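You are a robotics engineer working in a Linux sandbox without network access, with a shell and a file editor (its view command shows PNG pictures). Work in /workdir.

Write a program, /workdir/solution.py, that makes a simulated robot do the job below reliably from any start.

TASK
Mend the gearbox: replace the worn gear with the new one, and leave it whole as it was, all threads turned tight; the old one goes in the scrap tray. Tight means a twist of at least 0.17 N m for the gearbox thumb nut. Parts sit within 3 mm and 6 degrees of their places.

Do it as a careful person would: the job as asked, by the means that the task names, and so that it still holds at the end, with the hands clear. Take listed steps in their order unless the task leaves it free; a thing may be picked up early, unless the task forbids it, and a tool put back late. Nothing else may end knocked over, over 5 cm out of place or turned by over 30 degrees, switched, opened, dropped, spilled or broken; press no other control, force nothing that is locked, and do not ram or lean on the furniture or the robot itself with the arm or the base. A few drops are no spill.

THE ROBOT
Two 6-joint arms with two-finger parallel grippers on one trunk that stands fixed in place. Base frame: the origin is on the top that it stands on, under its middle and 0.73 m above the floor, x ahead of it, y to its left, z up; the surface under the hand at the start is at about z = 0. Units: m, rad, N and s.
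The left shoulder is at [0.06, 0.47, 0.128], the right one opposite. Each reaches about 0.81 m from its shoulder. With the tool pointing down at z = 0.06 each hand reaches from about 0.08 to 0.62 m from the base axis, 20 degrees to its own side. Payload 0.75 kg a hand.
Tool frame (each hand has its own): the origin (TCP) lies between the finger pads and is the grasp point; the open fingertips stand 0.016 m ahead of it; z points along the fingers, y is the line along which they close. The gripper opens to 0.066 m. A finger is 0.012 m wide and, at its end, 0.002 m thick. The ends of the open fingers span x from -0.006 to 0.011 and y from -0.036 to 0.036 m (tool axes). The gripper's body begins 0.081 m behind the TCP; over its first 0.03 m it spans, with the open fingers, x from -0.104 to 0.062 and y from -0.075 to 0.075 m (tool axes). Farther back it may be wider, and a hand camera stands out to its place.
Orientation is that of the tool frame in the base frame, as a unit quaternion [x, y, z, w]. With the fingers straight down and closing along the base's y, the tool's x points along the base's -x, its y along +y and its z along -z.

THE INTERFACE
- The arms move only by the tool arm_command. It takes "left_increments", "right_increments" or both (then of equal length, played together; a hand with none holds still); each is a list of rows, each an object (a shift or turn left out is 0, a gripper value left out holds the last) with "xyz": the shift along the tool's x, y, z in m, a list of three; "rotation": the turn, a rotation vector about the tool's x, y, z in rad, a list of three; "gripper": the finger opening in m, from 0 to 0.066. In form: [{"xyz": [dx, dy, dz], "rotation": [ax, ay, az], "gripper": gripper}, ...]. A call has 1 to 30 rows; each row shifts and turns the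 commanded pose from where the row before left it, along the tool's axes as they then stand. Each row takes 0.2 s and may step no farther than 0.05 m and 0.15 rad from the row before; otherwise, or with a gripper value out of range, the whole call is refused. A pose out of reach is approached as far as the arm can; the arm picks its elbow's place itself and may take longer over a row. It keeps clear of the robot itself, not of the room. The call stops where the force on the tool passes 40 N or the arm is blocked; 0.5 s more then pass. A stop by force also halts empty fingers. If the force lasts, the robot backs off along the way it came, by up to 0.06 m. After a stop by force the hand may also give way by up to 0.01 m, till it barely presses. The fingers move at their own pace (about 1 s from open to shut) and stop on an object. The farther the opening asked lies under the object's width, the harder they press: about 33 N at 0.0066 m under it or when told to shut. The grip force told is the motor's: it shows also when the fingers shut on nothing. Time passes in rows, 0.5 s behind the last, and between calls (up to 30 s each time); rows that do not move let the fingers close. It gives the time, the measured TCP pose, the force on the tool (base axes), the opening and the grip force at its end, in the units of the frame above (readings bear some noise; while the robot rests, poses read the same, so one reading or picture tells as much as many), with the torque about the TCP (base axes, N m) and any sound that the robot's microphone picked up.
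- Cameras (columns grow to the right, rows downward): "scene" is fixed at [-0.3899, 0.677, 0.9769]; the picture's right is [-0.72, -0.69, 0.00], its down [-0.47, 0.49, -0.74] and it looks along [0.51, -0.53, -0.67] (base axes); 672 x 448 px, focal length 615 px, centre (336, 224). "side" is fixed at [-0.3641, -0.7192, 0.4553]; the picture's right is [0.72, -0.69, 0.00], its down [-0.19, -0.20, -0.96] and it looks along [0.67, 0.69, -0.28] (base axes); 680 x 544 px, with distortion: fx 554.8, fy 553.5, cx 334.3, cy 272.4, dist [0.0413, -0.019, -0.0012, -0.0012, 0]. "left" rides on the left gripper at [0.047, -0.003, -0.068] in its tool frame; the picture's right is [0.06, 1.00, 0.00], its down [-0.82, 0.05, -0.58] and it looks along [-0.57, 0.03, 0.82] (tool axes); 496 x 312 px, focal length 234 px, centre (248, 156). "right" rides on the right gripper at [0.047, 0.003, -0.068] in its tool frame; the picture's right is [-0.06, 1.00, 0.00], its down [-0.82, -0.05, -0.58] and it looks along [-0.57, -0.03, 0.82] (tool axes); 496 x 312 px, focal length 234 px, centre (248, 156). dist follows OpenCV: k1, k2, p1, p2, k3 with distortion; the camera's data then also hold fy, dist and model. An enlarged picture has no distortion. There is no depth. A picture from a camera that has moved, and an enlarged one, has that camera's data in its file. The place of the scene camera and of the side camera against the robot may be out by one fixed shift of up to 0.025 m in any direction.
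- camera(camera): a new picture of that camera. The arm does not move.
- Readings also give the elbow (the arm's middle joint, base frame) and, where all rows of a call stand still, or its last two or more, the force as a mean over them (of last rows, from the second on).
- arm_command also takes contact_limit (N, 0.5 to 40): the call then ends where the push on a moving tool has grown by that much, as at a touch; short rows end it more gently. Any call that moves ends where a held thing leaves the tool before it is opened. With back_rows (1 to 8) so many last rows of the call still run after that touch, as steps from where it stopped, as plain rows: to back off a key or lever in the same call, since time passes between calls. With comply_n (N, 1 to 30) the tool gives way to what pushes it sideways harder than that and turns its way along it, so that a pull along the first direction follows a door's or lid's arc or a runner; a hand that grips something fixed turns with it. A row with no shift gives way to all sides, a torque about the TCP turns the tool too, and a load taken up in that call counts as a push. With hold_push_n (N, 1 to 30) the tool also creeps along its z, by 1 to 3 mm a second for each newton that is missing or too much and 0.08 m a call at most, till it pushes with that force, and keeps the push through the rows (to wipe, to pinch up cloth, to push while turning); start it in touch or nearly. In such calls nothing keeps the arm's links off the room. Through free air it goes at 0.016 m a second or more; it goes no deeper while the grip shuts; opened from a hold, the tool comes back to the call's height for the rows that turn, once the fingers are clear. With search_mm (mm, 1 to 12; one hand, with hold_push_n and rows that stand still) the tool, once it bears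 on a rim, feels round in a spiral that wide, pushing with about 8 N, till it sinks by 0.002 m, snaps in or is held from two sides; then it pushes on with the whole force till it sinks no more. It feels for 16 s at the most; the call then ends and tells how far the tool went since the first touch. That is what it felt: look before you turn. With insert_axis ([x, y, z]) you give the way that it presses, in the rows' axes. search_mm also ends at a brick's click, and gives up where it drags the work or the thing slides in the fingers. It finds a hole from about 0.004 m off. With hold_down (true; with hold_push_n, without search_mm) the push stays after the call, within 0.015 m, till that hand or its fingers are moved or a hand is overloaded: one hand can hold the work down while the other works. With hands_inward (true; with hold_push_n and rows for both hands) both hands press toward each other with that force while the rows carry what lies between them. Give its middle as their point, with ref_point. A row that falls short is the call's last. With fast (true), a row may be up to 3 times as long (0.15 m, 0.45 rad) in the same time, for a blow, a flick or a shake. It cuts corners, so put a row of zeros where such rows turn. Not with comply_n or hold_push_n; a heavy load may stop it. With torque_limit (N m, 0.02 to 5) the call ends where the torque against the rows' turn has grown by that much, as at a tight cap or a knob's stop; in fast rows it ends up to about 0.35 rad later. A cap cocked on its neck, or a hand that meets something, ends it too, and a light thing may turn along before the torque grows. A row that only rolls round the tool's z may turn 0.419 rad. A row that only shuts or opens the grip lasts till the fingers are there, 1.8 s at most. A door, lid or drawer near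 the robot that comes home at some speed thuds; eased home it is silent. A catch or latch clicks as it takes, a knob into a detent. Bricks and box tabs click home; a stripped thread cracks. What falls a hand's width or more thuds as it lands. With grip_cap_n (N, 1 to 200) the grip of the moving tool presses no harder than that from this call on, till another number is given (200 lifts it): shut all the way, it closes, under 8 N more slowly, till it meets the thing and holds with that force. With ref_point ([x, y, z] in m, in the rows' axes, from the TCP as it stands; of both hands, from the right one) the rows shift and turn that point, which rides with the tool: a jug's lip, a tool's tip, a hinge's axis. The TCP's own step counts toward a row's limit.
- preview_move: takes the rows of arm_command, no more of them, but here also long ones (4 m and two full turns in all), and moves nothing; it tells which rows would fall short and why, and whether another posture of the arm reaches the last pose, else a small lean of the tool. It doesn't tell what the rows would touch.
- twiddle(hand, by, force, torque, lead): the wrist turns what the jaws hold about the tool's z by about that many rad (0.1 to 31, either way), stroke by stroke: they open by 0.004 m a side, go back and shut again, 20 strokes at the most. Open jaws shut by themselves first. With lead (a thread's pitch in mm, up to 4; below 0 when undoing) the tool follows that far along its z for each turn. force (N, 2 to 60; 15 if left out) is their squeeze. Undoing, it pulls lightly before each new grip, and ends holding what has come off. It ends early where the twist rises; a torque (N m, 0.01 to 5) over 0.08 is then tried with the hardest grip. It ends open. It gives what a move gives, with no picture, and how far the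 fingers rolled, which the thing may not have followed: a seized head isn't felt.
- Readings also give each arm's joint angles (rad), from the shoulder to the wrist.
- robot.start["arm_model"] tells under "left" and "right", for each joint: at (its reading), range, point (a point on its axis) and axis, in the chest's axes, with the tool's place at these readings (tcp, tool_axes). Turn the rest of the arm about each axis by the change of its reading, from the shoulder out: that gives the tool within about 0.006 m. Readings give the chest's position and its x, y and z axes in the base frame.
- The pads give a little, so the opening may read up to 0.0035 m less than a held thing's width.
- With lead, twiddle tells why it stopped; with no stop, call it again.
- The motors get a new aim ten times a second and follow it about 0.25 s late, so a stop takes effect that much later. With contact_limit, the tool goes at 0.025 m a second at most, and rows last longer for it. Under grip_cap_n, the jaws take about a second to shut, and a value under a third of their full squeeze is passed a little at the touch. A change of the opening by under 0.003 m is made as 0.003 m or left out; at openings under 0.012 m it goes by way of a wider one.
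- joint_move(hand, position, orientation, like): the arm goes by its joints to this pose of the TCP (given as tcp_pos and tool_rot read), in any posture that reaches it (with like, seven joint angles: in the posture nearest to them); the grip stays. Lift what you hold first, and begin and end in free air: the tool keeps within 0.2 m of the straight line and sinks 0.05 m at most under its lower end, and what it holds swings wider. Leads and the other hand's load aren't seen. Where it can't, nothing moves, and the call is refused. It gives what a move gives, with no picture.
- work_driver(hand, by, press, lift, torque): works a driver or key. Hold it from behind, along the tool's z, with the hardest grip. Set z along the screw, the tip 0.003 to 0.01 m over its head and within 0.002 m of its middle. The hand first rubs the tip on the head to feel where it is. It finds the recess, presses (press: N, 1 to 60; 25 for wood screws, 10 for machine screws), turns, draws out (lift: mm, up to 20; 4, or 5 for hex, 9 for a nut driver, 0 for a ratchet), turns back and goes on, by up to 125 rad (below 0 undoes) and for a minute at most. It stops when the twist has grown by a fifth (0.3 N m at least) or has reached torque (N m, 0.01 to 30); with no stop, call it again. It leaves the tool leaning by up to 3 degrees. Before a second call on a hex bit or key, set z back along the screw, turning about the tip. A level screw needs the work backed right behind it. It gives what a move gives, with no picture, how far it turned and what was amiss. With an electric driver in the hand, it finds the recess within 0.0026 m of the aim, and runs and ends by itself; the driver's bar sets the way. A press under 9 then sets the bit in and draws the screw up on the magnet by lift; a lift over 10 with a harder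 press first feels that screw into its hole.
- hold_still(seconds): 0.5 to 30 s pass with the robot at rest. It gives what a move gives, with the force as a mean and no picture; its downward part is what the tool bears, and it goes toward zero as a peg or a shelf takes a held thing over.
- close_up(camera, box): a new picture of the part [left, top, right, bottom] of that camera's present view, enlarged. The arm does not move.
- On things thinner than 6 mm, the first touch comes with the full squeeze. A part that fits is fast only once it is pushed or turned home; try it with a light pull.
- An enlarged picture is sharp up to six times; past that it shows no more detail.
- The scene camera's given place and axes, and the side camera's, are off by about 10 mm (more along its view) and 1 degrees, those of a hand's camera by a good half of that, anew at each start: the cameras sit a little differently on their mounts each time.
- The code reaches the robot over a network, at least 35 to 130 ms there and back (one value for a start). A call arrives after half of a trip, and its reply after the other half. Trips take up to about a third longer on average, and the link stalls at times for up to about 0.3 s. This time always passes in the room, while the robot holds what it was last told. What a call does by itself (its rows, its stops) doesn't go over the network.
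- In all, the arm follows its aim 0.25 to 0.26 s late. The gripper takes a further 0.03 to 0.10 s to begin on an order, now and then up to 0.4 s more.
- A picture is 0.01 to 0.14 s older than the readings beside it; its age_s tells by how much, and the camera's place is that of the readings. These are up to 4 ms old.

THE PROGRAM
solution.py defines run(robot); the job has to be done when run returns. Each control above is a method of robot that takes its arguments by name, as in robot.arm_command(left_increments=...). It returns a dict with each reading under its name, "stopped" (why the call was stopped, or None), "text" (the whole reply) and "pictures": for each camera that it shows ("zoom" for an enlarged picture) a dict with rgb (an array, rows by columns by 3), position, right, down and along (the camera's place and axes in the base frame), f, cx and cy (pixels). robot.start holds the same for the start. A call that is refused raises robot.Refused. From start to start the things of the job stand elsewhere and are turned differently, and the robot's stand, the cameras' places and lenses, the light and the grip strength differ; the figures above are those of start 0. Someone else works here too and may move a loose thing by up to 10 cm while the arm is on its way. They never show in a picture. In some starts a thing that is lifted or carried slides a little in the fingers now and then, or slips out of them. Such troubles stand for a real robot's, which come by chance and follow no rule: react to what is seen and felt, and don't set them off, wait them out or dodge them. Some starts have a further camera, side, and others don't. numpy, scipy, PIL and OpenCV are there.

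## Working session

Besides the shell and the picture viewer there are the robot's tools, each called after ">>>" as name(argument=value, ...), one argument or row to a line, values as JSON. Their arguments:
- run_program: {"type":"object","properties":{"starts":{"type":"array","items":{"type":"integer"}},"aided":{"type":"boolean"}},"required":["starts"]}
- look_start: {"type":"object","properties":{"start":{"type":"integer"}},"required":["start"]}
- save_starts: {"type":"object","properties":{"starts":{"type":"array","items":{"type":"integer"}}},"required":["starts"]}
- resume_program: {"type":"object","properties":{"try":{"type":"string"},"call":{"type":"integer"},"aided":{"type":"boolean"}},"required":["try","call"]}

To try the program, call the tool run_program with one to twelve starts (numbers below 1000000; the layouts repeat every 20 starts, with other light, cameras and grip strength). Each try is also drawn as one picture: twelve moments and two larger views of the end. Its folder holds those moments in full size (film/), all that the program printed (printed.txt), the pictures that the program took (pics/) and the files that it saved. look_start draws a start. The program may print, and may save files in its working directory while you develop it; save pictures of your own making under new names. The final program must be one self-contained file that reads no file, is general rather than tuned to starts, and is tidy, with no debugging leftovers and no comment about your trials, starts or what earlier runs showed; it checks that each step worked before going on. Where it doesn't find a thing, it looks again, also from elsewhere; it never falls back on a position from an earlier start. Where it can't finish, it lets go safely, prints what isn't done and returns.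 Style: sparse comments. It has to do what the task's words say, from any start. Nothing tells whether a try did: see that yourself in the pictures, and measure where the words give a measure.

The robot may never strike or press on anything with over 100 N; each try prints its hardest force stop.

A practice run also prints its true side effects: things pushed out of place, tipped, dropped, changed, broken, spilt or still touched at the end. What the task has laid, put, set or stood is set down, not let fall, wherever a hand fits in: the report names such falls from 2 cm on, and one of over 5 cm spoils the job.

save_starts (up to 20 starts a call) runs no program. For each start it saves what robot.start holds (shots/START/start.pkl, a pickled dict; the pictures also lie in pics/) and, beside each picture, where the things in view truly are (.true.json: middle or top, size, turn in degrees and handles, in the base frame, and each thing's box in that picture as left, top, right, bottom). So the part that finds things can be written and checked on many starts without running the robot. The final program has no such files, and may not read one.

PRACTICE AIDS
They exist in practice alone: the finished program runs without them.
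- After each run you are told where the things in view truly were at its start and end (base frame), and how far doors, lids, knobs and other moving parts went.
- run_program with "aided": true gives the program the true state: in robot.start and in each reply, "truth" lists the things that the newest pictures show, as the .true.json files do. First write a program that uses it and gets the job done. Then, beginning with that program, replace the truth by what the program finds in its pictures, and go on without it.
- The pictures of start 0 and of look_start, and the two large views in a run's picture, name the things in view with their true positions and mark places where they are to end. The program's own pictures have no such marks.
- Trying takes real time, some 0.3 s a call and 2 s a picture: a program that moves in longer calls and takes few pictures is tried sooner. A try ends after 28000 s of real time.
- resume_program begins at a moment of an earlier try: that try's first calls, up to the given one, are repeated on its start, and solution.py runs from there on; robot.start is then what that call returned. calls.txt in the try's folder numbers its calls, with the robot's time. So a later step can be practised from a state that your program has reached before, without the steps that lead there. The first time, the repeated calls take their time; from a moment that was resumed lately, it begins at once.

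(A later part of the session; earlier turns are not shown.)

>>> run_program(
  starts=[60,62,63,65,66,67,70,71,72,75,76,79],
  aided=true,
)

```text
start 60: the program ran to its end; ended at 717 s after 412 calls; force stops 0; side effects: none; picture: runs/018_start60/film.png
truly, at the start (base frame, m): output gear middle [0.175, -0.001, 0.048], turned -90.0 degrees; new gear middle [0.295, -0.178, 0.019], turned 165.0 degrees; middle gear middle [0.175, 0.035, 0.058], turned -90.0 degrees; bearing bridge middle [0.175, 0.035, 0.077], turned -90.0 degrees; gearbox thumb nut middle [0.175, 0.123, 0.089], turned -90.0 degrees; gearbox thumb nut middle [0.175, -0.053, 0.089], turned -90.0 degrees; worn gear middle [0.175, 0.071, 0.053], turned -90.0 degrees; scrap top [0.175, 0.213, 0.013], turned -90.0 degrees; gearbox case middle [0.2, 0.035, 0.049], turned -90.0 degrees; gearbox board middle [0.21, 0.035, 0.005], turned -90.0 degrees; gearbox leaflet middle [0.486, 0.026, 0.133], turned -91.0 degrees; dust cloth middle [0.351, 0.424, 0.001], its own corners [[0.218, 0.56, 0.002], [0.214, 0.3, 0.001], [0.477, 0.293, 0.001], [0.48, 0.553, 0.002]], 100% lying open; scrap tray middle [0.175, 0.213, 0.02], turned -90.0 degrees
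truly, at the end (base frame, m): output gear middle [0.177, -0.001, 0.048], turned -91.0 degrees; new gear middle [0.178, 0.07, 0.053], turned 167.0 degrees; middle gear middle [0.178, 0.035, 0.058], turned -90.0 degrees; bearing bridge middle [0.178, 0.035, 0.077], turned -91.0 degrees; gearbox thumb nut middle [0.179, 0.123, 0.089], turned 40.0 degrees; gearbox thumb nut middle [0.177, -0.053, 0.089], turned 41.0 degrees; worn gear middle [0.178, 0.21, 0.023], turned -90.0 degrees; scrap top [0.176, 0.211, 0.013], turned -90.0 degrees; dust cloth middle [0.351, 0.424, 0.001], its own corners [[0.218, 0.56, 0.002], [0.214, 0.3, 0.001], [0.477, 0.293, 0.001], [0.48, 0.553, 0.002]], 100% lying open; scrap tray middle [0.176, 0.211, 0.02], turned -90.0 degrees; gearbox leaflet middle [0.486, 0.026, 0.133], turned -91.0 degrees; gearbox case middle [0.203, 0.034, 0.049], turned -91.0 degrees; gearbox board middle [0.211, 0.034, 0.005], turned -90.0 degrees
Trying again: the thumb nut can't be seen
The gearbox is mended.

start 62: the program ran to its end; ended at 475 s after 260 calls; force stops 1, the hardest at 40 N; side effects: none; picture: runs/018_start62/film.png
truly, at the start (base frame, m): output gear middle [0.175, -0.151, 0.048], turned -90.0 degrees; new gear middle [0.267, -0.354, 0.015], turned -6.0 degrees; middle gear middle [0.175, -0.115, 0.058], turned -90.0 degrees; bearing bridge middle [0.175, -0.115, 0.077], turned -90.0 degrees; gearbox thumb nut middle [0.175, -0.027, 0.089], turned -90.0 degrees; gearbox thumb nut middle [0.175, -0.203, 0.089], turned -90.0 degrees; worn gear middle [0.175, -0.079, 0.053], turned -90.0 degrees; scrap top [0.175, 0.063, 0.013], turned -90.0 degrees; scrap tray middle [0.175, 0.063, 0.02], turned -90.0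 degrees; gearbox case middle [0.2, -0.115, 0.049], turned -90.0 degrees; gearbox leaflet middle [0.481, -0.131, 0.133], turned -88.0 degrees; gearbox board middle [0.21, -0.115, 0.005], turned -90.0 degrees; dust cloth middle [0.351, 0.274, 0.001], its own corners [[0.218, 0.41, 0.002], [0.214, 0.15, 0.001], [0.477, 0.143, 0.001], [0.48, 0.403, 0.002]], 100% lying open
truly, at the end (base frame, m): output gear middle [0.176, -0.151, 0.048], turned -90.0 degrees; new gear middle [0.267, -0.354, 0.015], turned -7.0 degrees; middle gear middle [0.206, -0.264, 0.024], turned -90.0 degrees; bearing bridge middle [0.275, -0.193, 0.013], turned -90.0 degrees; gearbox thumb nut middle [0.325, -0.055, 0.018], turned -87.0 degrees; gearbox thumb nut middle [0.336, -0.31, 0.018], turned -83.0 degrees; worn gear middle [0.173, 0.065, 0.023], turned -60.0 degrees; scrap top [0.175, 0.063, 0.013], turned -90.0 degrees; dust cloth middle [0.351, 0.274, 0.001], its own corners [[0.218, 0.41, 0.002], [0.214, 0.15, 0.001], [0.477, 0.143, 0.001], [0.48, 0.403, 0.002]], 100% lying open; scrap tray middle [0.175, 0.063, 0.02], turned -90.0 degrees; gearbox case middle [0.201, -0.115, 0.049], turned -90.0 degrees
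Trying again: the new gear is not where it was
Trying again: the new gear is not where it was
Trying again: the new gear is not where it was
Trying again: the new gear is not where it was
Trying again: the new gear is not where it was
Trying again: stopped in row 2 (right hand): the force on the tool passed its limit at 40 N (the readings are from after the stop)
Trying again: the new gear is not where it was
Giving up: it went wrong too often. Not done: fit the new gear; fit the middle gear; fit the bridge; screw the thumb nut on tight; screw the thumb nut on tight.

start 63: the program ran to its end; ended at 752 s after 433 calls; force stops 0; side effects: none; picture: runs/018_start63/film.png
truly, at the start (base frame, m): output gear middle [0.225, -0.051, 0.048], turned -90.0 degrees; new gear middle [0.273, -0.228, 0.019], turned -110.0 degrees; middle gear middle [0.225, -0.015, 0.058], turned -90.0 degrees; bearing bridge middle [0.225, -0.015, 0.077], turned -90.0 degrees; gearbox thumb nut middle [0.225, 0.073, 0.089], turned -90.0 degrees; gearbox thumb nut middle [0.225, -0.103, 0.089], turned -90.0 degrees; worn gear middle [0.225, 0.021, 0.053], turned -90.0 degrees; scrap top [0.225, 0.163, 0.013], turned -90.0 degrees; scrap tray middle [0.225, 0.163, 0.02], turned -90.0 degrees; gearbox case middle [0.25, -0.015, 0.049], turned -90.0 degrees; gearbox board middle [0.26, -0.015, 0.005], turned -90.0 degrees; gearbox leaflet middle [0.525, -0.015, 0.133], turned -90.0 degrees; dust cloth middle [0.401, 0.374, 0.001], its own corners [[0.268, 0.51, 0.002], [0.264, 0.25, 0.001], [0.527, 0.243, 0.001], [0.53, 0.503, 0.002]], 100% lying open
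truly, at the end (base frame, m): output gear middle [0.224, -0.054, 0.048], turned -90.0 degrees; new gear middle [0.223, 0.018, 0.053], turned -110.0 degrees; middle gear middle [0.223, -0.018, 0.058], turned -87.0 degrees; bearing bridge middle [0.223, -0.019, 0.077], turned -90.0 degrees; gearbox thumb nut middle [0.224, 0.07, 0.089], turned 42.0 degrees; gearbox thumb nut middle [0.223, -0.106, 0.089], turned 35.0 degrees; worn gear middle [0.225, 0.159, 0.023], turned -96.0 degrees; scrap top [0.226, 0.16, 0.013], turned -90.0 degrees; dust cloth middle [0.401, 0.374, 0.001], its own corners [[0.268, 0.51, 0.002], [0.264, 0.25, 0.001], [0.527, 0.243, 0.001], [0.53, 0.503, 0.002]], 100% lying open; scrap tray middle [0.226, 0.16, 0.02], turned -90.0 degrees; gearbox leaflet middle [0.525, -0.015, 0.133], turned -90.0 degrees; gearbox board middle [0.261, -0.018, 0.005], turned -90.0 degrees; gearbox case middle [0.249, -0.018, 0.049], turned -90.0 degrees
Trying again: the middle gear is not where it was
The gearbox is mended.

start 65: the program ran to its end; ended at 693 s after 395 calls; force stops 0; side effects: none; picture: runs/018_start65/film.png
truly, at the start (base frame, m): output gear middle [0.175, -0.051, 0.048], turned -90.0 degrees; new gear middle [0.292, -0.212, 0.019], turned 25.0 degrees; middle gear middle [0.175, -0.015, 0.058], turned -90.0 degrees; bearing bridge middle [0.175, -0.015, 0.077], turned -90.0 degrees; gearbox thumb nut middle [0.175, 0.073, 0.089], turned -90.0 degrees; gearbox thumb nut middle [0.175, -0.103, 0.089], turned -90.0 degrees; worn gear middle [0.175, 0.021, 0.053], turned -90.0 degrees; scrap top [0.175, 0.163, 0.013], turned -90.0 degrees; gearbox leaflet middle [0.476, -0.034, 0.133], turned -91.0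 degrees; scrap tray middle [0.175, 0.163, 0.02], turned -90.0 degrees; gearbox case middle [0.2, -0.015, 0.049], turned -90.0 degrees; gearbox board middle [0.21, -0.015, 0.005], turned -90.0 degrees; dust cloth middle [0.351, 0.374, 0.001], its own corners [[0.218, 0.51, 0.002], [0.214, 0.25, 0.001], [0.477, 0.243, 0.001], [0.48, 0.503, 0.002]], 100% lying open
truly, at the end (base frame, m): output gear middle [0.177, -0.054, 0.048], turned -91.0 degrees; new gear middle [0.178, 0.018, 0.053], turned 24.0 degrees; middle gear middle [0.178, -0.018, 0.058], turned -91.0 degrees; bearing bridge middle [0.178, -0.018, 0.077], turned -91.0 degrees; gearbox thumb nut middle [0.179, 0.07, 0.089], turned 40.0 degrees; gearbox thumb nut middle [0.177, -0.106, 0.089], turned 41.0 degrees; worn gear middle [0.175, 0.158, 0.023], turned -90.0 degrees; scrap top [0.175, 0.16, 0.013], turned -90.0 degrees; dust cloth middle [0.351, 0.374, 0.001], its own corners [[0.218, 0.51, 0.002], [0.214, 0.25, 0.001], [0.477, 0.243, 0.001], [0.48, 0.503, 0.002]], 100% lying open; scrap tray middle [0.175, 0.16, 0.02], turned -90.0 degrees; gearbox leaflet middle [0.476, -0.034, 0.133], turned -91.0 degrees
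The gearbox is mended.

start 66: the program ran to its end; ended at 725 s after 397 calls; force stops 0; side effects: none; picture: runs/018_start66/film.png
truly, at the start (base frame, m): output gear middle [0.325, -0.101, 0.048], turned -90.0 degrees; new gear middle [0.341, -0.283, 0.019], turned 45.0 degrees; middle gear middle [0.325, -0.065, 0.058], turned -90.0 degrees; bearing bridge middle [0.325, -0.065, 0.077], turned -90.0 degrees; gearbox thumb nut middle [0.325, 0.023, 0.089], turned -90.0 degrees; gearbox thumb nut middle [0.325, -0.153, 0.089], turned -90.0 degrees; worn gear middle [0.325, -0.029, 0.053], turned -90.0 degrees; scrap top [0.325, 0.113, 0.013], turned -90.0 degrees; scrap tray middle [0.325, 0.113, 0.02], turned -90.0 degrees; gearbox case middle [0.35, -0.065, 0.049], turned -90.0 degrees; gearbox board middle [0.36, -0.065, 0.005], turned -90.0 degrees; dust cloth middle [0.501, 0.324, 0.001], its own corners [[0.368, 0.46, 0.002], [0.364, 0.2, 0.001], [0.627, 0.193, 0.001], [0.63, 0.453, 0.002]], 100% lying open; gearbox leaflet middle [0.625, -0.057, 0.133], turned -90.0 degrees
truly, at the end (base frame, m): output gear middle [0.319, -0.101, 0.048], turned -91.0 degrees; new gear middle [0.32, -0.029, 0.053], turned 44.0 degrees; middle gear middle [0.32, -0.065, 0.058], turned -86.0 degrees; bearing bridge middle [0.319, -0.066, 0.077], turned -91.0 degrees; gearbox thumb nut middle [0.321, 0.023, 0.089], turned 48.0 degrees; gearbox thumb nut middle [0.319, -0.153, 0.089], turned 50.0 degrees; worn gear middle [0.324, 0.11, 0.023], turned -90.0 degrees; scrap top [0.325, 0.112, 0.013], turned -90.0 degrees; dust cloth middle [0.501, 0.324, 0.001], its own corners [[0.368, 0.46, 0.002], [0.364, 0.2, 0.001], [0.627, 0.193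, 0.001], [0.63, 0.453, 0.002]], 100% lying open; scrap tray middle [0.325, 0.112, 0.02], turned -90.0 degrees; gearbox case middle [0.345, -0.065, 0.049], turned -91.0 degrees; gearbox board middle [0.36, -0.066, 0.005], turned -90.0 degrees
The gearbox is mended.

start 67: the program ran to its end; ended at 723 s after 417 calls; force stops 0; side effects: none; picture: runs/018_start67/film.png
truly, at the start (base frame, m): output gear middle [0.175, -0.151, 0.048], turned -90.0 degrees; new gear middle [0.325, -0.299, 0.019], turned -1.0 degrees; middle gear middle [0.175, -0.115, 0.058], turned -90.0 degrees; bearing bridge middle [0.175, -0.115, 0.077], turned -90.0 degrees; gearbox thumb nut middle [0.175, -0.027, 0.089], turned -90.0 degrees; gearbox thumb nut middle [0.175, -0.203, 0.089], turned -90.0 degrees; worn gear middle [0.175, -0.079, 0.053], turned -90.0 degrees; scrap top [0.175, 0.063, 0.013], turned -90.0 degrees; scrap tray middle [0.175, 0.063, 0.02], turned -90.0 degrees; gearbox case middle [0.2, -0.115, 0.049], turned -90.0 degrees; gearbox leaflet middle [0.482, -0.097, 0.133], turned -92.0 degrees; gearbox board middle [0.21, -0.115, 0.005], turned -90.0 degrees; dust cloth middle [0.351, 0.274, 0.001], its own corners [[0.218, 0.41, 0.002], [0.214, 0.15, 0.001], [0.477, 0.143, 0.001], [0.48, 0.403, 0.002]], 100% lying open
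truly, at the end (base frame, m): output gear middle [0.195, -0.03, 0.048], turned -100.0 degrees; new gear middle [0.208, 0.04, 0.053], turned -12.0 degrees; middle gear middle [0.202, 0.005, 0.058], turned -101.0 degrees; bearing bridge middle [0.202, 0.004, 0.077], turned -100.0 degrees; gearbox thumb nut middle [0.217, 0.091, 0.089], turned 66.0 degrees; gearbox thumb nut middle [0.186, -0.082, 0.089], turned 54.0 degrees; worn gear middle [0.212, 0.178, 0.023], turned -65.0 degrees; scrap top [0.212, 0.179, 0.013], turned -95.0 degrees; dust cloth middle [0.366, 0.3, 0.004], its own corners [[0.22, 0.414, 0.002], [0.256, 0.239, 0.001], [0.485, 0.167, 0.001], [0.482, 0.427, 0.002]], 84% lying open; scrap tray middle [0.212, 0.179, 0.02], turned -95.0 degrees; gearbox leaflet middle [0.486, -0.097, 0.133], turned -93.0 degrees
Trying again: stopped in row 9 (left hand): the arm was blocked
Trying again: the gearbox is not where it was
Trying again: the thumb nut is not where it was
The gearbox is mended.

start 70: the program ran to its end; ended at 707 s after 386 calls; force stops 0; side effects: none; picture: runs/018_start70/film.png
truly, at the start (base frame, m): output gear middle [0.325, -0.001, 0.048], turned -90.0 degrees; new gear middle [0.474, -0.16, 0.019], turned -100.0 degrees; middle gear middle [0.325, 0.035, 0.058], turned -90.0 degrees; bearing bridge middle [0.325, 0.035, 0.077], turned -90.0 degrees; gearbox thumb nut middle [0.325, 0.123, 0.089], turned -90.0 degrees; gearbox thumb nut middle [0.325, -0.053, 0.089], turned -90.0 degrees; worn gear middle [0.325, 0.071, 0.053], turned -90.0 degrees; scrap top [0.325, 0.213, 0.013], turned -90.0 degrees; gearbox case middle [0.35, 0.035, 0.049], turned -90.0 degrees; gearbox board middle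 [0.36, 0.035, 0.005], turned -90.0 degrees; scrap tray middle [0.325, 0.213, 0.02], turned -90.0 degrees; gearbox leaflet middle [0.636, 0.058, 0.133], turned -90.0 degrees; dust cloth middle [0.501, 0.424, 0.001], its own corners [[0.368, 0.56, 0.002], [0.364, 0.3, 0.001], [0.627, 0.293, 0.001], [0.63, 0.553, 0.002]], 100% lying open
truly, at the end (base frame, m): output gear middle [0.321, -0.001, 0.048], turned -91.0 degrees; new gear middle [0.322, 0.072, 0.053], turned -102.0 degrees; middle gear middle [0.322, 0.036, 0.058], turned -92.0 degrees; bearing bridge middle [0.322, 0.036, 0.077], turned -91.0 degrees; gearbox thumb nut middle [0.323, 0.124, 0.089], turned 27.0 degrees; gearbox thumb nut middle [0.321, -0.052, 0.089], turned 42.0 degrees; worn gear middle [0.327, 0.208, 0.023], turned -90.0 degrees; scrap top [0.326, 0.213, 0.013], turned -90.0 degrees; dust cloth middle [0.501, 0.424, 0.001], its own corners [[0.368, 0.56, 0.002], [0.364, 0.3, 0.001], [0.627, 0.293, 0.001], [0.63, 0.553, 0.002]], 100% lying open; scrap tray middle [0.326, 0.213, 0.02], turned -90.0 degrees; gearbox case middle [0.347, 0.035, 0.049], turned -91.0 degrees; gearbox board middle [0.361, 0.035, 0.005], turned -90.0 degrees
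The gearbox is mended.

start 71: the program ran to its end; ended at 698 s after 379 calls; force stops 0; side effects: none; picture: runs/018_start71/film.png
truly, at the start (base frame, m): output gear middle [0.275, -0.201, 0.048], turned -90.0 degrees; new gear middle [0.424, -0.291, 0.019], turned 83.0 degrees; middle gear middle [0.275, -0.165, 0.058], turned -90.0 degrees; bearing bridge middle [0.275, -0.165, 0.077], turned -90.0 degrees; gearbox thumb nut middle [0.275, -0.077, 0.089], turned -90.0 degrees; gearbox thumb nut middle [0.275, -0.253, 0.089], turned -90.0 degrees; worn gear middle [0.275, -0.129, 0.053], turned -90.0 degrees; scrap top [0.275, 0.013, 0.013], turned -90.0 degrees; scrap tray middle [0.275, 0.013, 0.02], turned -90.0 degrees; gearbox case middle [0.3, -0.165, 0.049], turned -90.0 degrees; gearbox board middle [0.31, -0.165, 0.005], turned -90.0 degrees; dust cloth middle [0.451, 0.224, 0.001], its own corners [[0.318, 0.36, 0.002], [0.314, 0.1, 0.001], [0.577, 0.093, 0.001], [0.58, 0.353, 0.002]], 100% lying open; gearbox leaflet middle [0.579, -0.2, 0.133], turned -88.0 degrees
truly, at the end (base frame, m): output gear middle [0.274, -0.197, 0.048], turned -90.0 degrees; new gear middle [0.274, -0.125, 0.053], turned 82.0 degrees; middle gear middle [0.275, -0.161, 0.058], turned -90.0 degrees; bearing bridge middle [0.274, -0.161, 0.077], turned -90.0 degrees; gearbox thumb nut middle [0.274, -0.073, 0.089], turned 49.0 degrees; gearbox thumb nut middle [0.274, -0.249, 0.089], turned 42.0 degrees; worn gear middle [0.278, 0.015, 0.023], turned -60.0 degrees; scrap top [0.278, 0.017, 0.013], turned -90.0 degrees; dust cloth middle [0.451, 0.224, 0.001], its own corners [[0.318, 0.36, 0.002], [0.314, 0.1, 0.001], [0.577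, 0.093, 0.001], [0.58, 0.353, 0.002]], 100% lying open; gearbox case middle [0.299, -0.161, 0.049], turned -90.0 degrees; gearbox board middle [0.312, -0.161, 0.005], turned -90.0 degrees; gearbox leaflet middle [0.579, -0.2, 0.133], turned -88.0 degrees; scrap tray middle [0.278, 0.017, 0.02], turned -90.0 degrees
Trying again: the new gear is not where it was
The gearbox is mended.

start 72: the program ran to its end; ended at 738 s after 410 calls; force stops 0; side effects: none; picture: runs/018_start72/film.png
truly, at the start (base frame, m): output gear middle [0.275, -0.051, 0.048], turned -90.0 degrees; new gear middle [0.35, -0.193, 0.019], turned 28.0 degrees; middle gear middle [0.275, -0.015, 0.058], turned -90.0 degrees; bearing bridge middle [0.275, -0.015, 0.077], turned -90.0 degrees; gearbox thumb nut middle [0.275, 0.073, 0.089], turned -90.0 degrees; gearbox thumb nut middle [0.275, -0.103, 0.089], turned -90.0 degrees; worn gear middle [0.275, 0.021, 0.053], turned -90.0 degrees; scrap top [0.275, 0.163, 0.013], turned -90.0 degrees; gearbox case middle [0.3, -0.015, 0.049], turned -90.0 degrees; gearbox board middle [0.31, -0.015, 0.005], turned -90.0 degrees; gearbox leaflet middle [0.574, 0.008, 0.133], turned -89.0 degrees; scrap tray middle [0.275, 0.163, 0.02], turned -90.0 degrees; dust cloth middle [0.451, 0.374, 0.001], its own corners [[0.318, 0.51, 0.002], [0.314, 0.25, 0.001], [0.577, 0.243, 0.001], [0.58, 0.503, 0.002]], 100% lying open
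truly, at the end (base frame, m): output gear middle [0.277, -0.052, 0.048], turned -90.0 degrees; new gear middle [0.276, 0.019, 0.053], turned 28.0 degrees; middle gear middle [0.276, -0.016, 0.058], turned -90.0 degrees; bearing bridge middle [0.277, -0.017, 0.077], turned -90.0 degrees; gearbox thumb nut middle [0.276, 0.072, 0.089], turned 45.0 degrees; gearbox thumb nut middle [0.277, -0.104, 0.089], turned 40.0 degrees; worn gear middle [0.28, 0.158, 0.023], turned -90.0 degrees; scrap top [0.277, 0.163, 0.013], turned -90.0 degrees; dust cloth middle [0.451, 0.374, 0.001], its own corners [[0.318, 0.51, 0.002], [0.314, 0.25, 0.001], [0.577, 0.243, 0.001], [0.58, 0.503, 0.002]], 100% lying open; scrap tray middle [0.277, 0.163, 0.02], turned -90.0 degrees; gearbox case middle [0.301, -0.016, 0.049], turned -90.0 degrees; gearbox board middle [0.313, -0.015, 0.005], turned -90.0 degrees
Trying again: the thumb nut slid in the fingers
The gearbox is mended.

start 75: the program ran to its end; ended at 769 s after 427 calls; force stops 0; side effects: none; picture: runs/018_start75/film.png
truly, at the start (base frame, m): output gear middle [0.325, -0.051, 0.048], turned -90.0 degrees; new gear middle [0.445, -0.183, 0.019], turned 161.0 degrees; middle gear middle [0.325, -0.015, 0.058], turned -90.0 degrees; bearing bridge middle [0.325, -0.015, 0.077], turned -90.0 degrees; gearbox thumb nut middle [0.325, 0.073, 0.089], turned -90.0 degrees; gearbox thumb nut middle [0.325, -0.103, 0.089], turned -90.0 degrees; worn gear middle [0.325, 0.021, 0.053], turned -90.0 degrees; scrap top [0.325, 0.163, 0.013], turned -90.0 degrees; gearbox case middle [0.35, -0.015, 0.049], turned -90.0 degrees; scrap tray middle [0.325, 0.163, 0.02], turned -90.0 degrees;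 gearbox board middle [0.36, -0.015, 0.005], turned -90.0 degrees; dust cloth middle [0.501, 0.374, 0.001], its own corners [[0.368, 0.51, 0.002], [0.364, 0.25, 0.001], [0.627, 0.243, 0.001], [0.63, 0.503, 0.002]], 100% lying open; gearbox leaflet middle [0.632, -0.031, 0.133], turned -89.0 degrees
truly, at the end (base frame, m): output gear middle [0.323, -0.052, 0.048], turned -91.0 degrees; new gear middle [0.324, 0.02, 0.053], turned 161.0 degrees; middle gear middle [0.324, -0.016, 0.058], turned -91.0 degrees; bearing bridge middle [0.323, -0.016, 0.077], turned -91.0 degrees; gearbox thumb nut middle [0.325, 0.072, 0.089], turned 28.0 degrees; gearbox thumb nut middle [0.322, -0.104, 0.089], turned 43.0 degrees; worn gear middle [0.324, 0.162, 0.023], turned -90.0 degrees; scrap top [0.325, 0.163, 0.013], turned -90.0 degrees; dust cloth middle [0.501, 0.374, 0.001], its own corners [[0.368, 0.51, 0.002], [0.364, 0.25, 0.001], [0.627, 0.243, 0.001], [0.63, 0.503, 0.002]], 100% lying open; scrap tray middle [0.325, 0.163, 0.02], turned -90.0 degrees; gearbox case middle [0.349, -0.016, 0.049], turned -91.0 degrees; gearbox board middle [0.361, -0.016, 0.005], turned -90.0 degrees
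The gearbox is mended.

start 76: the program ran to its end; ended at 701 s after 394 calls; force stops 0; side effects: none; picture: runs/018_start76/film.png
truly, at the start (base frame, m): output gear middle [0.175, -0.051, 0.048], turned -90.0 degrees; new gear middle [0.25, -0.247, 0.016], turned -90.0 degrees; middle gear middle [0.175, -0.015, 0.058], turned -90.0 degrees; bearing bridge middle [0.175, -0.015, 0.077], turned -90.0 degrees; gearbox thumb nut middle [0.175, 0.073, 0.089], turned -90.0 degrees; gearbox thumb nut middle [0.175, -0.103, 0.089], turned -90.0 degrees; worn gear middle [0.175, 0.021, 0.053], turned -90.0 degrees; scrap top [0.175, 0.163, 0.013], turned -90.0 degrees; dust cloth middle [0.351, 0.374, 0.001], its own corners [[0.218, 0.51, 0.002], [0.214, 0.25, 0.001], [0.477, 0.243, 0.001], [0.48, 0.503, 0.002]], 100% lying open; gearbox case middle [0.2, -0.015, 0.049], turned -90.0 degrees; gearbox leaflet middle [0.478, -0.004, 0.133], turned -91.0 degrees; gearbox board middle [0.21, -0.015, 0.005], turned -90.0 degrees; scrap tray middle [0.175, 0.163, 0.02], turned -90.0 degrees
truly, at the end (base frame, m): output gear middle [0.174, -0.048, 0.048], turned -91.0 degrees; new gear middle [0.175, 0.024, 0.053], turned -91.0 degrees; middle gear middle [0.174, -0.012, 0.058], turned -92.0 degrees; bearing bridge middle [0.175, -0.012, 0.077], turned -91.0 degrees; gearbox thumb nut middle [0.176, 0.076, 0.089], turned 40.0 degrees; gearbox thumb nut middle [0.173, -0.1, 0.089], turned 39.0 degrees; worn gear middle [0.175, 0.163, 0.023], turned -90.0 degrees; scrap top [0.175, 0.163, 0.013], turned -90.0 degrees; dust cloth middle [0.351, 0.374, 0.001], its own corners [[0.218, 0.51, 0.002], [0.214, 0.25, 0.001], [0.477,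 0.243, 0.001], [0.48, 0.503, 0.002]], 100% lying open; scrap tray middle [0.175, 0.163, 0.02], turned -90.0 degrees; gearbox leaflet middle [0.478, -0.004, 0.133], turned -91.0 degrees
Trying again: the middle gear is not where it was
Trying again: the middle gear slid in the fingers
The gearbox is mended.

start 79: the program ran to its end; ended at 785 s after 435 calls; force stops 0; side effects: none; picture: runs/018_start79/film.png
truly, at the start (base frame, m): output gear middle [0.275, -0.001, 0.048], turned -90.0 degrees; new gear middle [0.414, -0.144, 0.019], turned -44.0 degrees; middle gear middle [0.275, 0.035, 0.058], turned -90.0 degrees; bearing bridge middle [0.275, 0.035, 0.077], turned -90.0 degrees; gearbox thumb nut middle [0.275, 0.123, 0.089], turned -90.0 degrees; gearbox thumb nut middle [0.275, -0.053, 0.089], turned -90.0 degrees; worn gear middle [0.275, 0.071, 0.053], turned -90.0 degrees; scrap top [0.275, 0.213, 0.013], turned -90.0 degrees; gearbox case middle [0.3, 0.035, 0.049], turned -90.0 degrees; gearbox board middle [0.31, 0.035, 0.005], turned -90.0 degrees; dust cloth middle [0.451, 0.424, 0.001], its own corners [[0.318, 0.56, 0.002], [0.314, 0.3, 0.001], [0.577, 0.293, 0.001], [0.58, 0.553, 0.002]], 100% lying open; scrap tray middle [0.275, 0.213, 0.02], turned -90.0 degrees; gearbox leaflet middle [0.575, 0.03, 0.133], turned -91.0 degrees
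truly, at the end (base frame, m): output gear middle [0.277, -0.001, 0.048], turned -89.0 degrees; new gear middle [0.276, 0.07, 0.053], turned -43.0 degrees; middle gear middle [0.277, 0.035, 0.058], turned -88.0 degrees; bearing bridge middle [0.277, 0.034, 0.077], turned -89.0 degrees; gearbox thumb nut middle [0.275, 0.122, 0.089], turned 48.0 degrees; gearbox thumb nut middle [0.278, -0.054, 0.089], turned 48.0 degrees; worn gear middle [0.278, 0.21, 0.023], turned -90.0 degrees; scrap top [0.276, 0.212, 0.013], turned -90.0 degrees; dust cloth middle [0.451, 0.424, 0.001], its own corners [[0.318, 0.56, 0.002], [0.314, 0.3, 0.001], [0.577, 0.293, 0.001], [0.58, 0.553, 0.002]], 100% lying open; scrap tray middle [0.276, 0.212, 0.02], turned -90.0 degrees; gearbox case middle [0.301, 0.035, 0.049], turned -89.0 degrees; gearbox board middle [0.312, 0.033, 0.005], turned -90.0 degrees
Trying again: the bridge is not where it was
The gearbox is mended.
```

```bash
cd /workdir; ls; ls runs | tail -20; wc -l dev/*.py; python3 dev/summ.py 018
```

```text
dev
pics
runs
shots
solution.py
start0
view
017_start42
017_start46
017_start50
017_start51
017_start53
017_start55
017_start56
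017_start59
018_start60
018_start62
018_start63
018_start65
018_start66
018_start67
018_start70
018_start71
018_start72
018_start75
018_start76
018_start79
     9 dev/a1.py
    28 dev/ana.py
   326 dev/arm.py
   217 dev/arm_v1.py
    52 dev/cogfit.py
    50 dev/devlog.py
    15 dev/dv.py
    71 dev/fing.py
    69 dev/gb.py
    27 dev/harness.py
    23 dev/jd.py
   633 dev/job.py
    74 dev/job0.py
   105 dev/kit.py
    69 dev/lib0.py
    66 dev/mock.py
    14 dev/mos.py
    24 dev/nutfit.py
    22 dev/nuttest.py
    16 dev/off.py
    12 dev/shapes0.py
    22 dev/summ.py
    16 dev/t2.py
    20 dev/t3.py
    11 dev/t4.py
    14 dev/t_find.py
     9 dev/tab.py
   411 dev/vis.py
  2425 total
## 018_start60 0 28 129 236 263 288 312 393 421 451 584
   6 ENTER new gear 34.9 [-1.3 -2.1 11.5]
   6 HOLD new gear [ 0.7 -0.1 -0.2] 3.5
   6 ENTER new gear 35.4 [ 1.7 -1.4 6.6]
   6 HOLD new gear [ 1. -0.1 -0.4] 4.6
   8 HOLD bridge [ 0.8 -0.1 1.9] 0.9
   9 NUT 3.29 seen None
   9 TROUBLE 508.3 the thumb nut can't be seen
   9 TIGHTENED friction 0.03 twist 0.26 6 False 33.3
   10 TIGHTENED friction 0.02 twist 0.29 9 False 33.7
## 018_start62 0 41 142 236 258 280 304
   6 TROUBLE 309.0 the new gear is not where it was
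   6 TROUBLE 328.0 the new gear is not where it was
   6 TROUBLE 356.9 the new gear is not where it was
   6 TROUBLE 390.3 the new gear is not where it was
   6 TROUBLE 424.2 the new gear is not where it was
   6  STOP 442.8 stopped in row 2 (right hand): the force on the tool passed its limit at 40 N (the readings are from after the stop); the commanded pose i
   6 TROUBLE 442.8 stopped in row 2 (right hand): the force on the tool passed its limit at 40 N (the readings are from after the stop)
   6 TROUBLE 470.9 the new gear is not where it was
## 018_start63 0 30 137 238 258 279 315 377 424 471 621
   6 ENTER new gear 36.1 [ 0.1 -0.7 6.1]
   6 ENTER new gear 35.6 [-2.7 -5.8 0. ]
   7 TROUBLE 381.1 the middle gear is not where it was
   7 ENTER middle gear 31.1 [ 2. 3.3 -0.5]
   8 ENTER bridge 15.6 [1.4 2.2 9.3]
   9 TIGHTENED friction 0.03 twist 0.26 8 False 32.5
   10 ENTER thumb nut 6.7 [-1. -0.7 2.9]
   10 TIGHTENED friction 0.03 twist 0.29 8 False 32.9
## 018_start65 0 28 135 244 264 286 317 350 397 431 560
   7 ENTER middle gear 35.4 [-0.9 -3.1 4.8]
   7 ENTER middle gear 33.9 [-0.5 -1.8 0.5]
   7 SEAT middle gear [0.1 1.9 0.2] 0.3 [ 0.2 1.1 -0.2]
   9 TIGHTENED friction 0.02 twist 0.26 7 False 32.7
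   10 TIGHTENED friction 0.03 twist 0.28 10 False 32.9
## 018_start66 0 27 130 226 247 268 330 367 401 436 582
   9 TIGHTENED friction 0.02 twist 0.26 7 False 33.0
   10 TIGHTENED friction 0.04 twist 0.26 9 False 32.9
## 018_start67 0 31 127 213 237 258 285 317 370 399 574
   7 ENTER middle gear 35.5 [-2.1 -1.7 10.9]
   7 HOLD middle gear [ 2. 0.1 -0.9] 2.9
   7 ENTER middle gear 34.3 [0.6 0. 0.9]
   7 HOLD middle gear [ 2.1 0. -1. ] 3.0
   7 SEAT middle gear [ 0.1 2.1 -0.1] 0.3 [0.2 0.7 3. ]
   9  STOP 451.2 stopped in row 9 (left hand): the arm was blocked; the commanded pose is now the measured one
   9 TROUBLE 451.2 stopped in row 9 (left hand): the arm was blocked
   9 TROUBLE 462.9 the gearbox is not where it was
   9 TIGHTENED friction 0.02 twist 0.28 10 False 32.7
   10 TROUBLE 582.5 the thumb nut is not where it was
   10 ENTER thumb nut 6.8 [-2.4 -4.1 6.3]
   10 TIGHTENED friction 0.04 twist 0.29 12 False 32.6
## 018_start70 0 26 123 229 257 281 308 375 408 435 571
   6 ENTER new gear 31.5 [ 0. -0.6 0.2]
   9 TIGHTENED friction 0.04 twist 0.27 9 False 32.8
   10 TIGHTENED friction 0.02 twist 0.26 11 False 32.6
## 018_start71 0 33 141 241 264 287 313 360 392 427 554
   6 TROUBLE 318.0 the new gear is not where it was
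   9 TIGHTENED friction 0.01 twist 0.21 10 True 33.2
   10 TIGHTENED friction -0.01 twist 0.26 10 False 33.4
## 018_start72 0 27 138 251 272 298 331 369 402 433 590
   8 HOLD bridge [0.8 0.2 4. ] 1.1
   9 HOLD thumb nut [-1.7 -0.1 -1.2] 0.7
   9 TROUBLE 468.0 the thumb nut slid in the fingers
   9 TIGHTENED friction 0.02 twist 0.27 7 False 33.5
   10 HOLD thumb nut [-1.6 0.2 1.1] 0.6
   10 TIGHTENED friction 0.02 twist 0.27 7 False 33.0
## 018_start75 0 28 137 241 260 285 321 386 421 454 628
   7 ENTER middle gear 31.7 [-4. -7.6 -3.5]
   8 HOLD bridge [1.2 0. 2.1] 0.3
   9 PULL 3.4 height 5.13 seen 9.68 [-0.3 1.1 -1.5]
   9 NUT 3.29 seen 2.05
   9 TIGHTENED friction -0.00 twist 0.27 10 False 33.5
   10 ENTER thumb nut 6.7 [-2.7 -2.1 3.1]
   10 TIGHTENED friction 0.02 twist 0.27 10 False 33.1
## 018_start76 0 31 130 231 251 272 303 340 418 444 567
   7 TROUBLE 346.7 the middle gear is not where it was
   7 HOLD middle gear [-0.1 -0.1 6.1] 0.6
   7 TROUBLE 381.9 the middle gear slid in the fingers
   9 TIGHTENED friction 0.01 twist 0.26 6 False 33.0
   10 TIGHTENED friction 0.02 twist 0.26 10 False 33.1
## 018_start79 0 28 129 229 256 278 303 380 410 510 638
   6 HOLD new gear [-1.7 -0. -1.3] 1.0
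   6 ENTER new gear 36.1 [-2.3 2.2 3. ]
   8 TROUBLE 413.8 the bridge is not where it was
   8 ENTER bridge 11.9 [-0.6 -0.7 -2. ]
   8 SEAT bridge [-0.4 1. 3.8] 0.5 [-1.3 1.2 -1.4]
   9 TIGHTENED friction 0.03 twist 0.26 9 False 33.2
   10 TIGHTENED friction 0.00 twist 0.26 12 False 33.2
```

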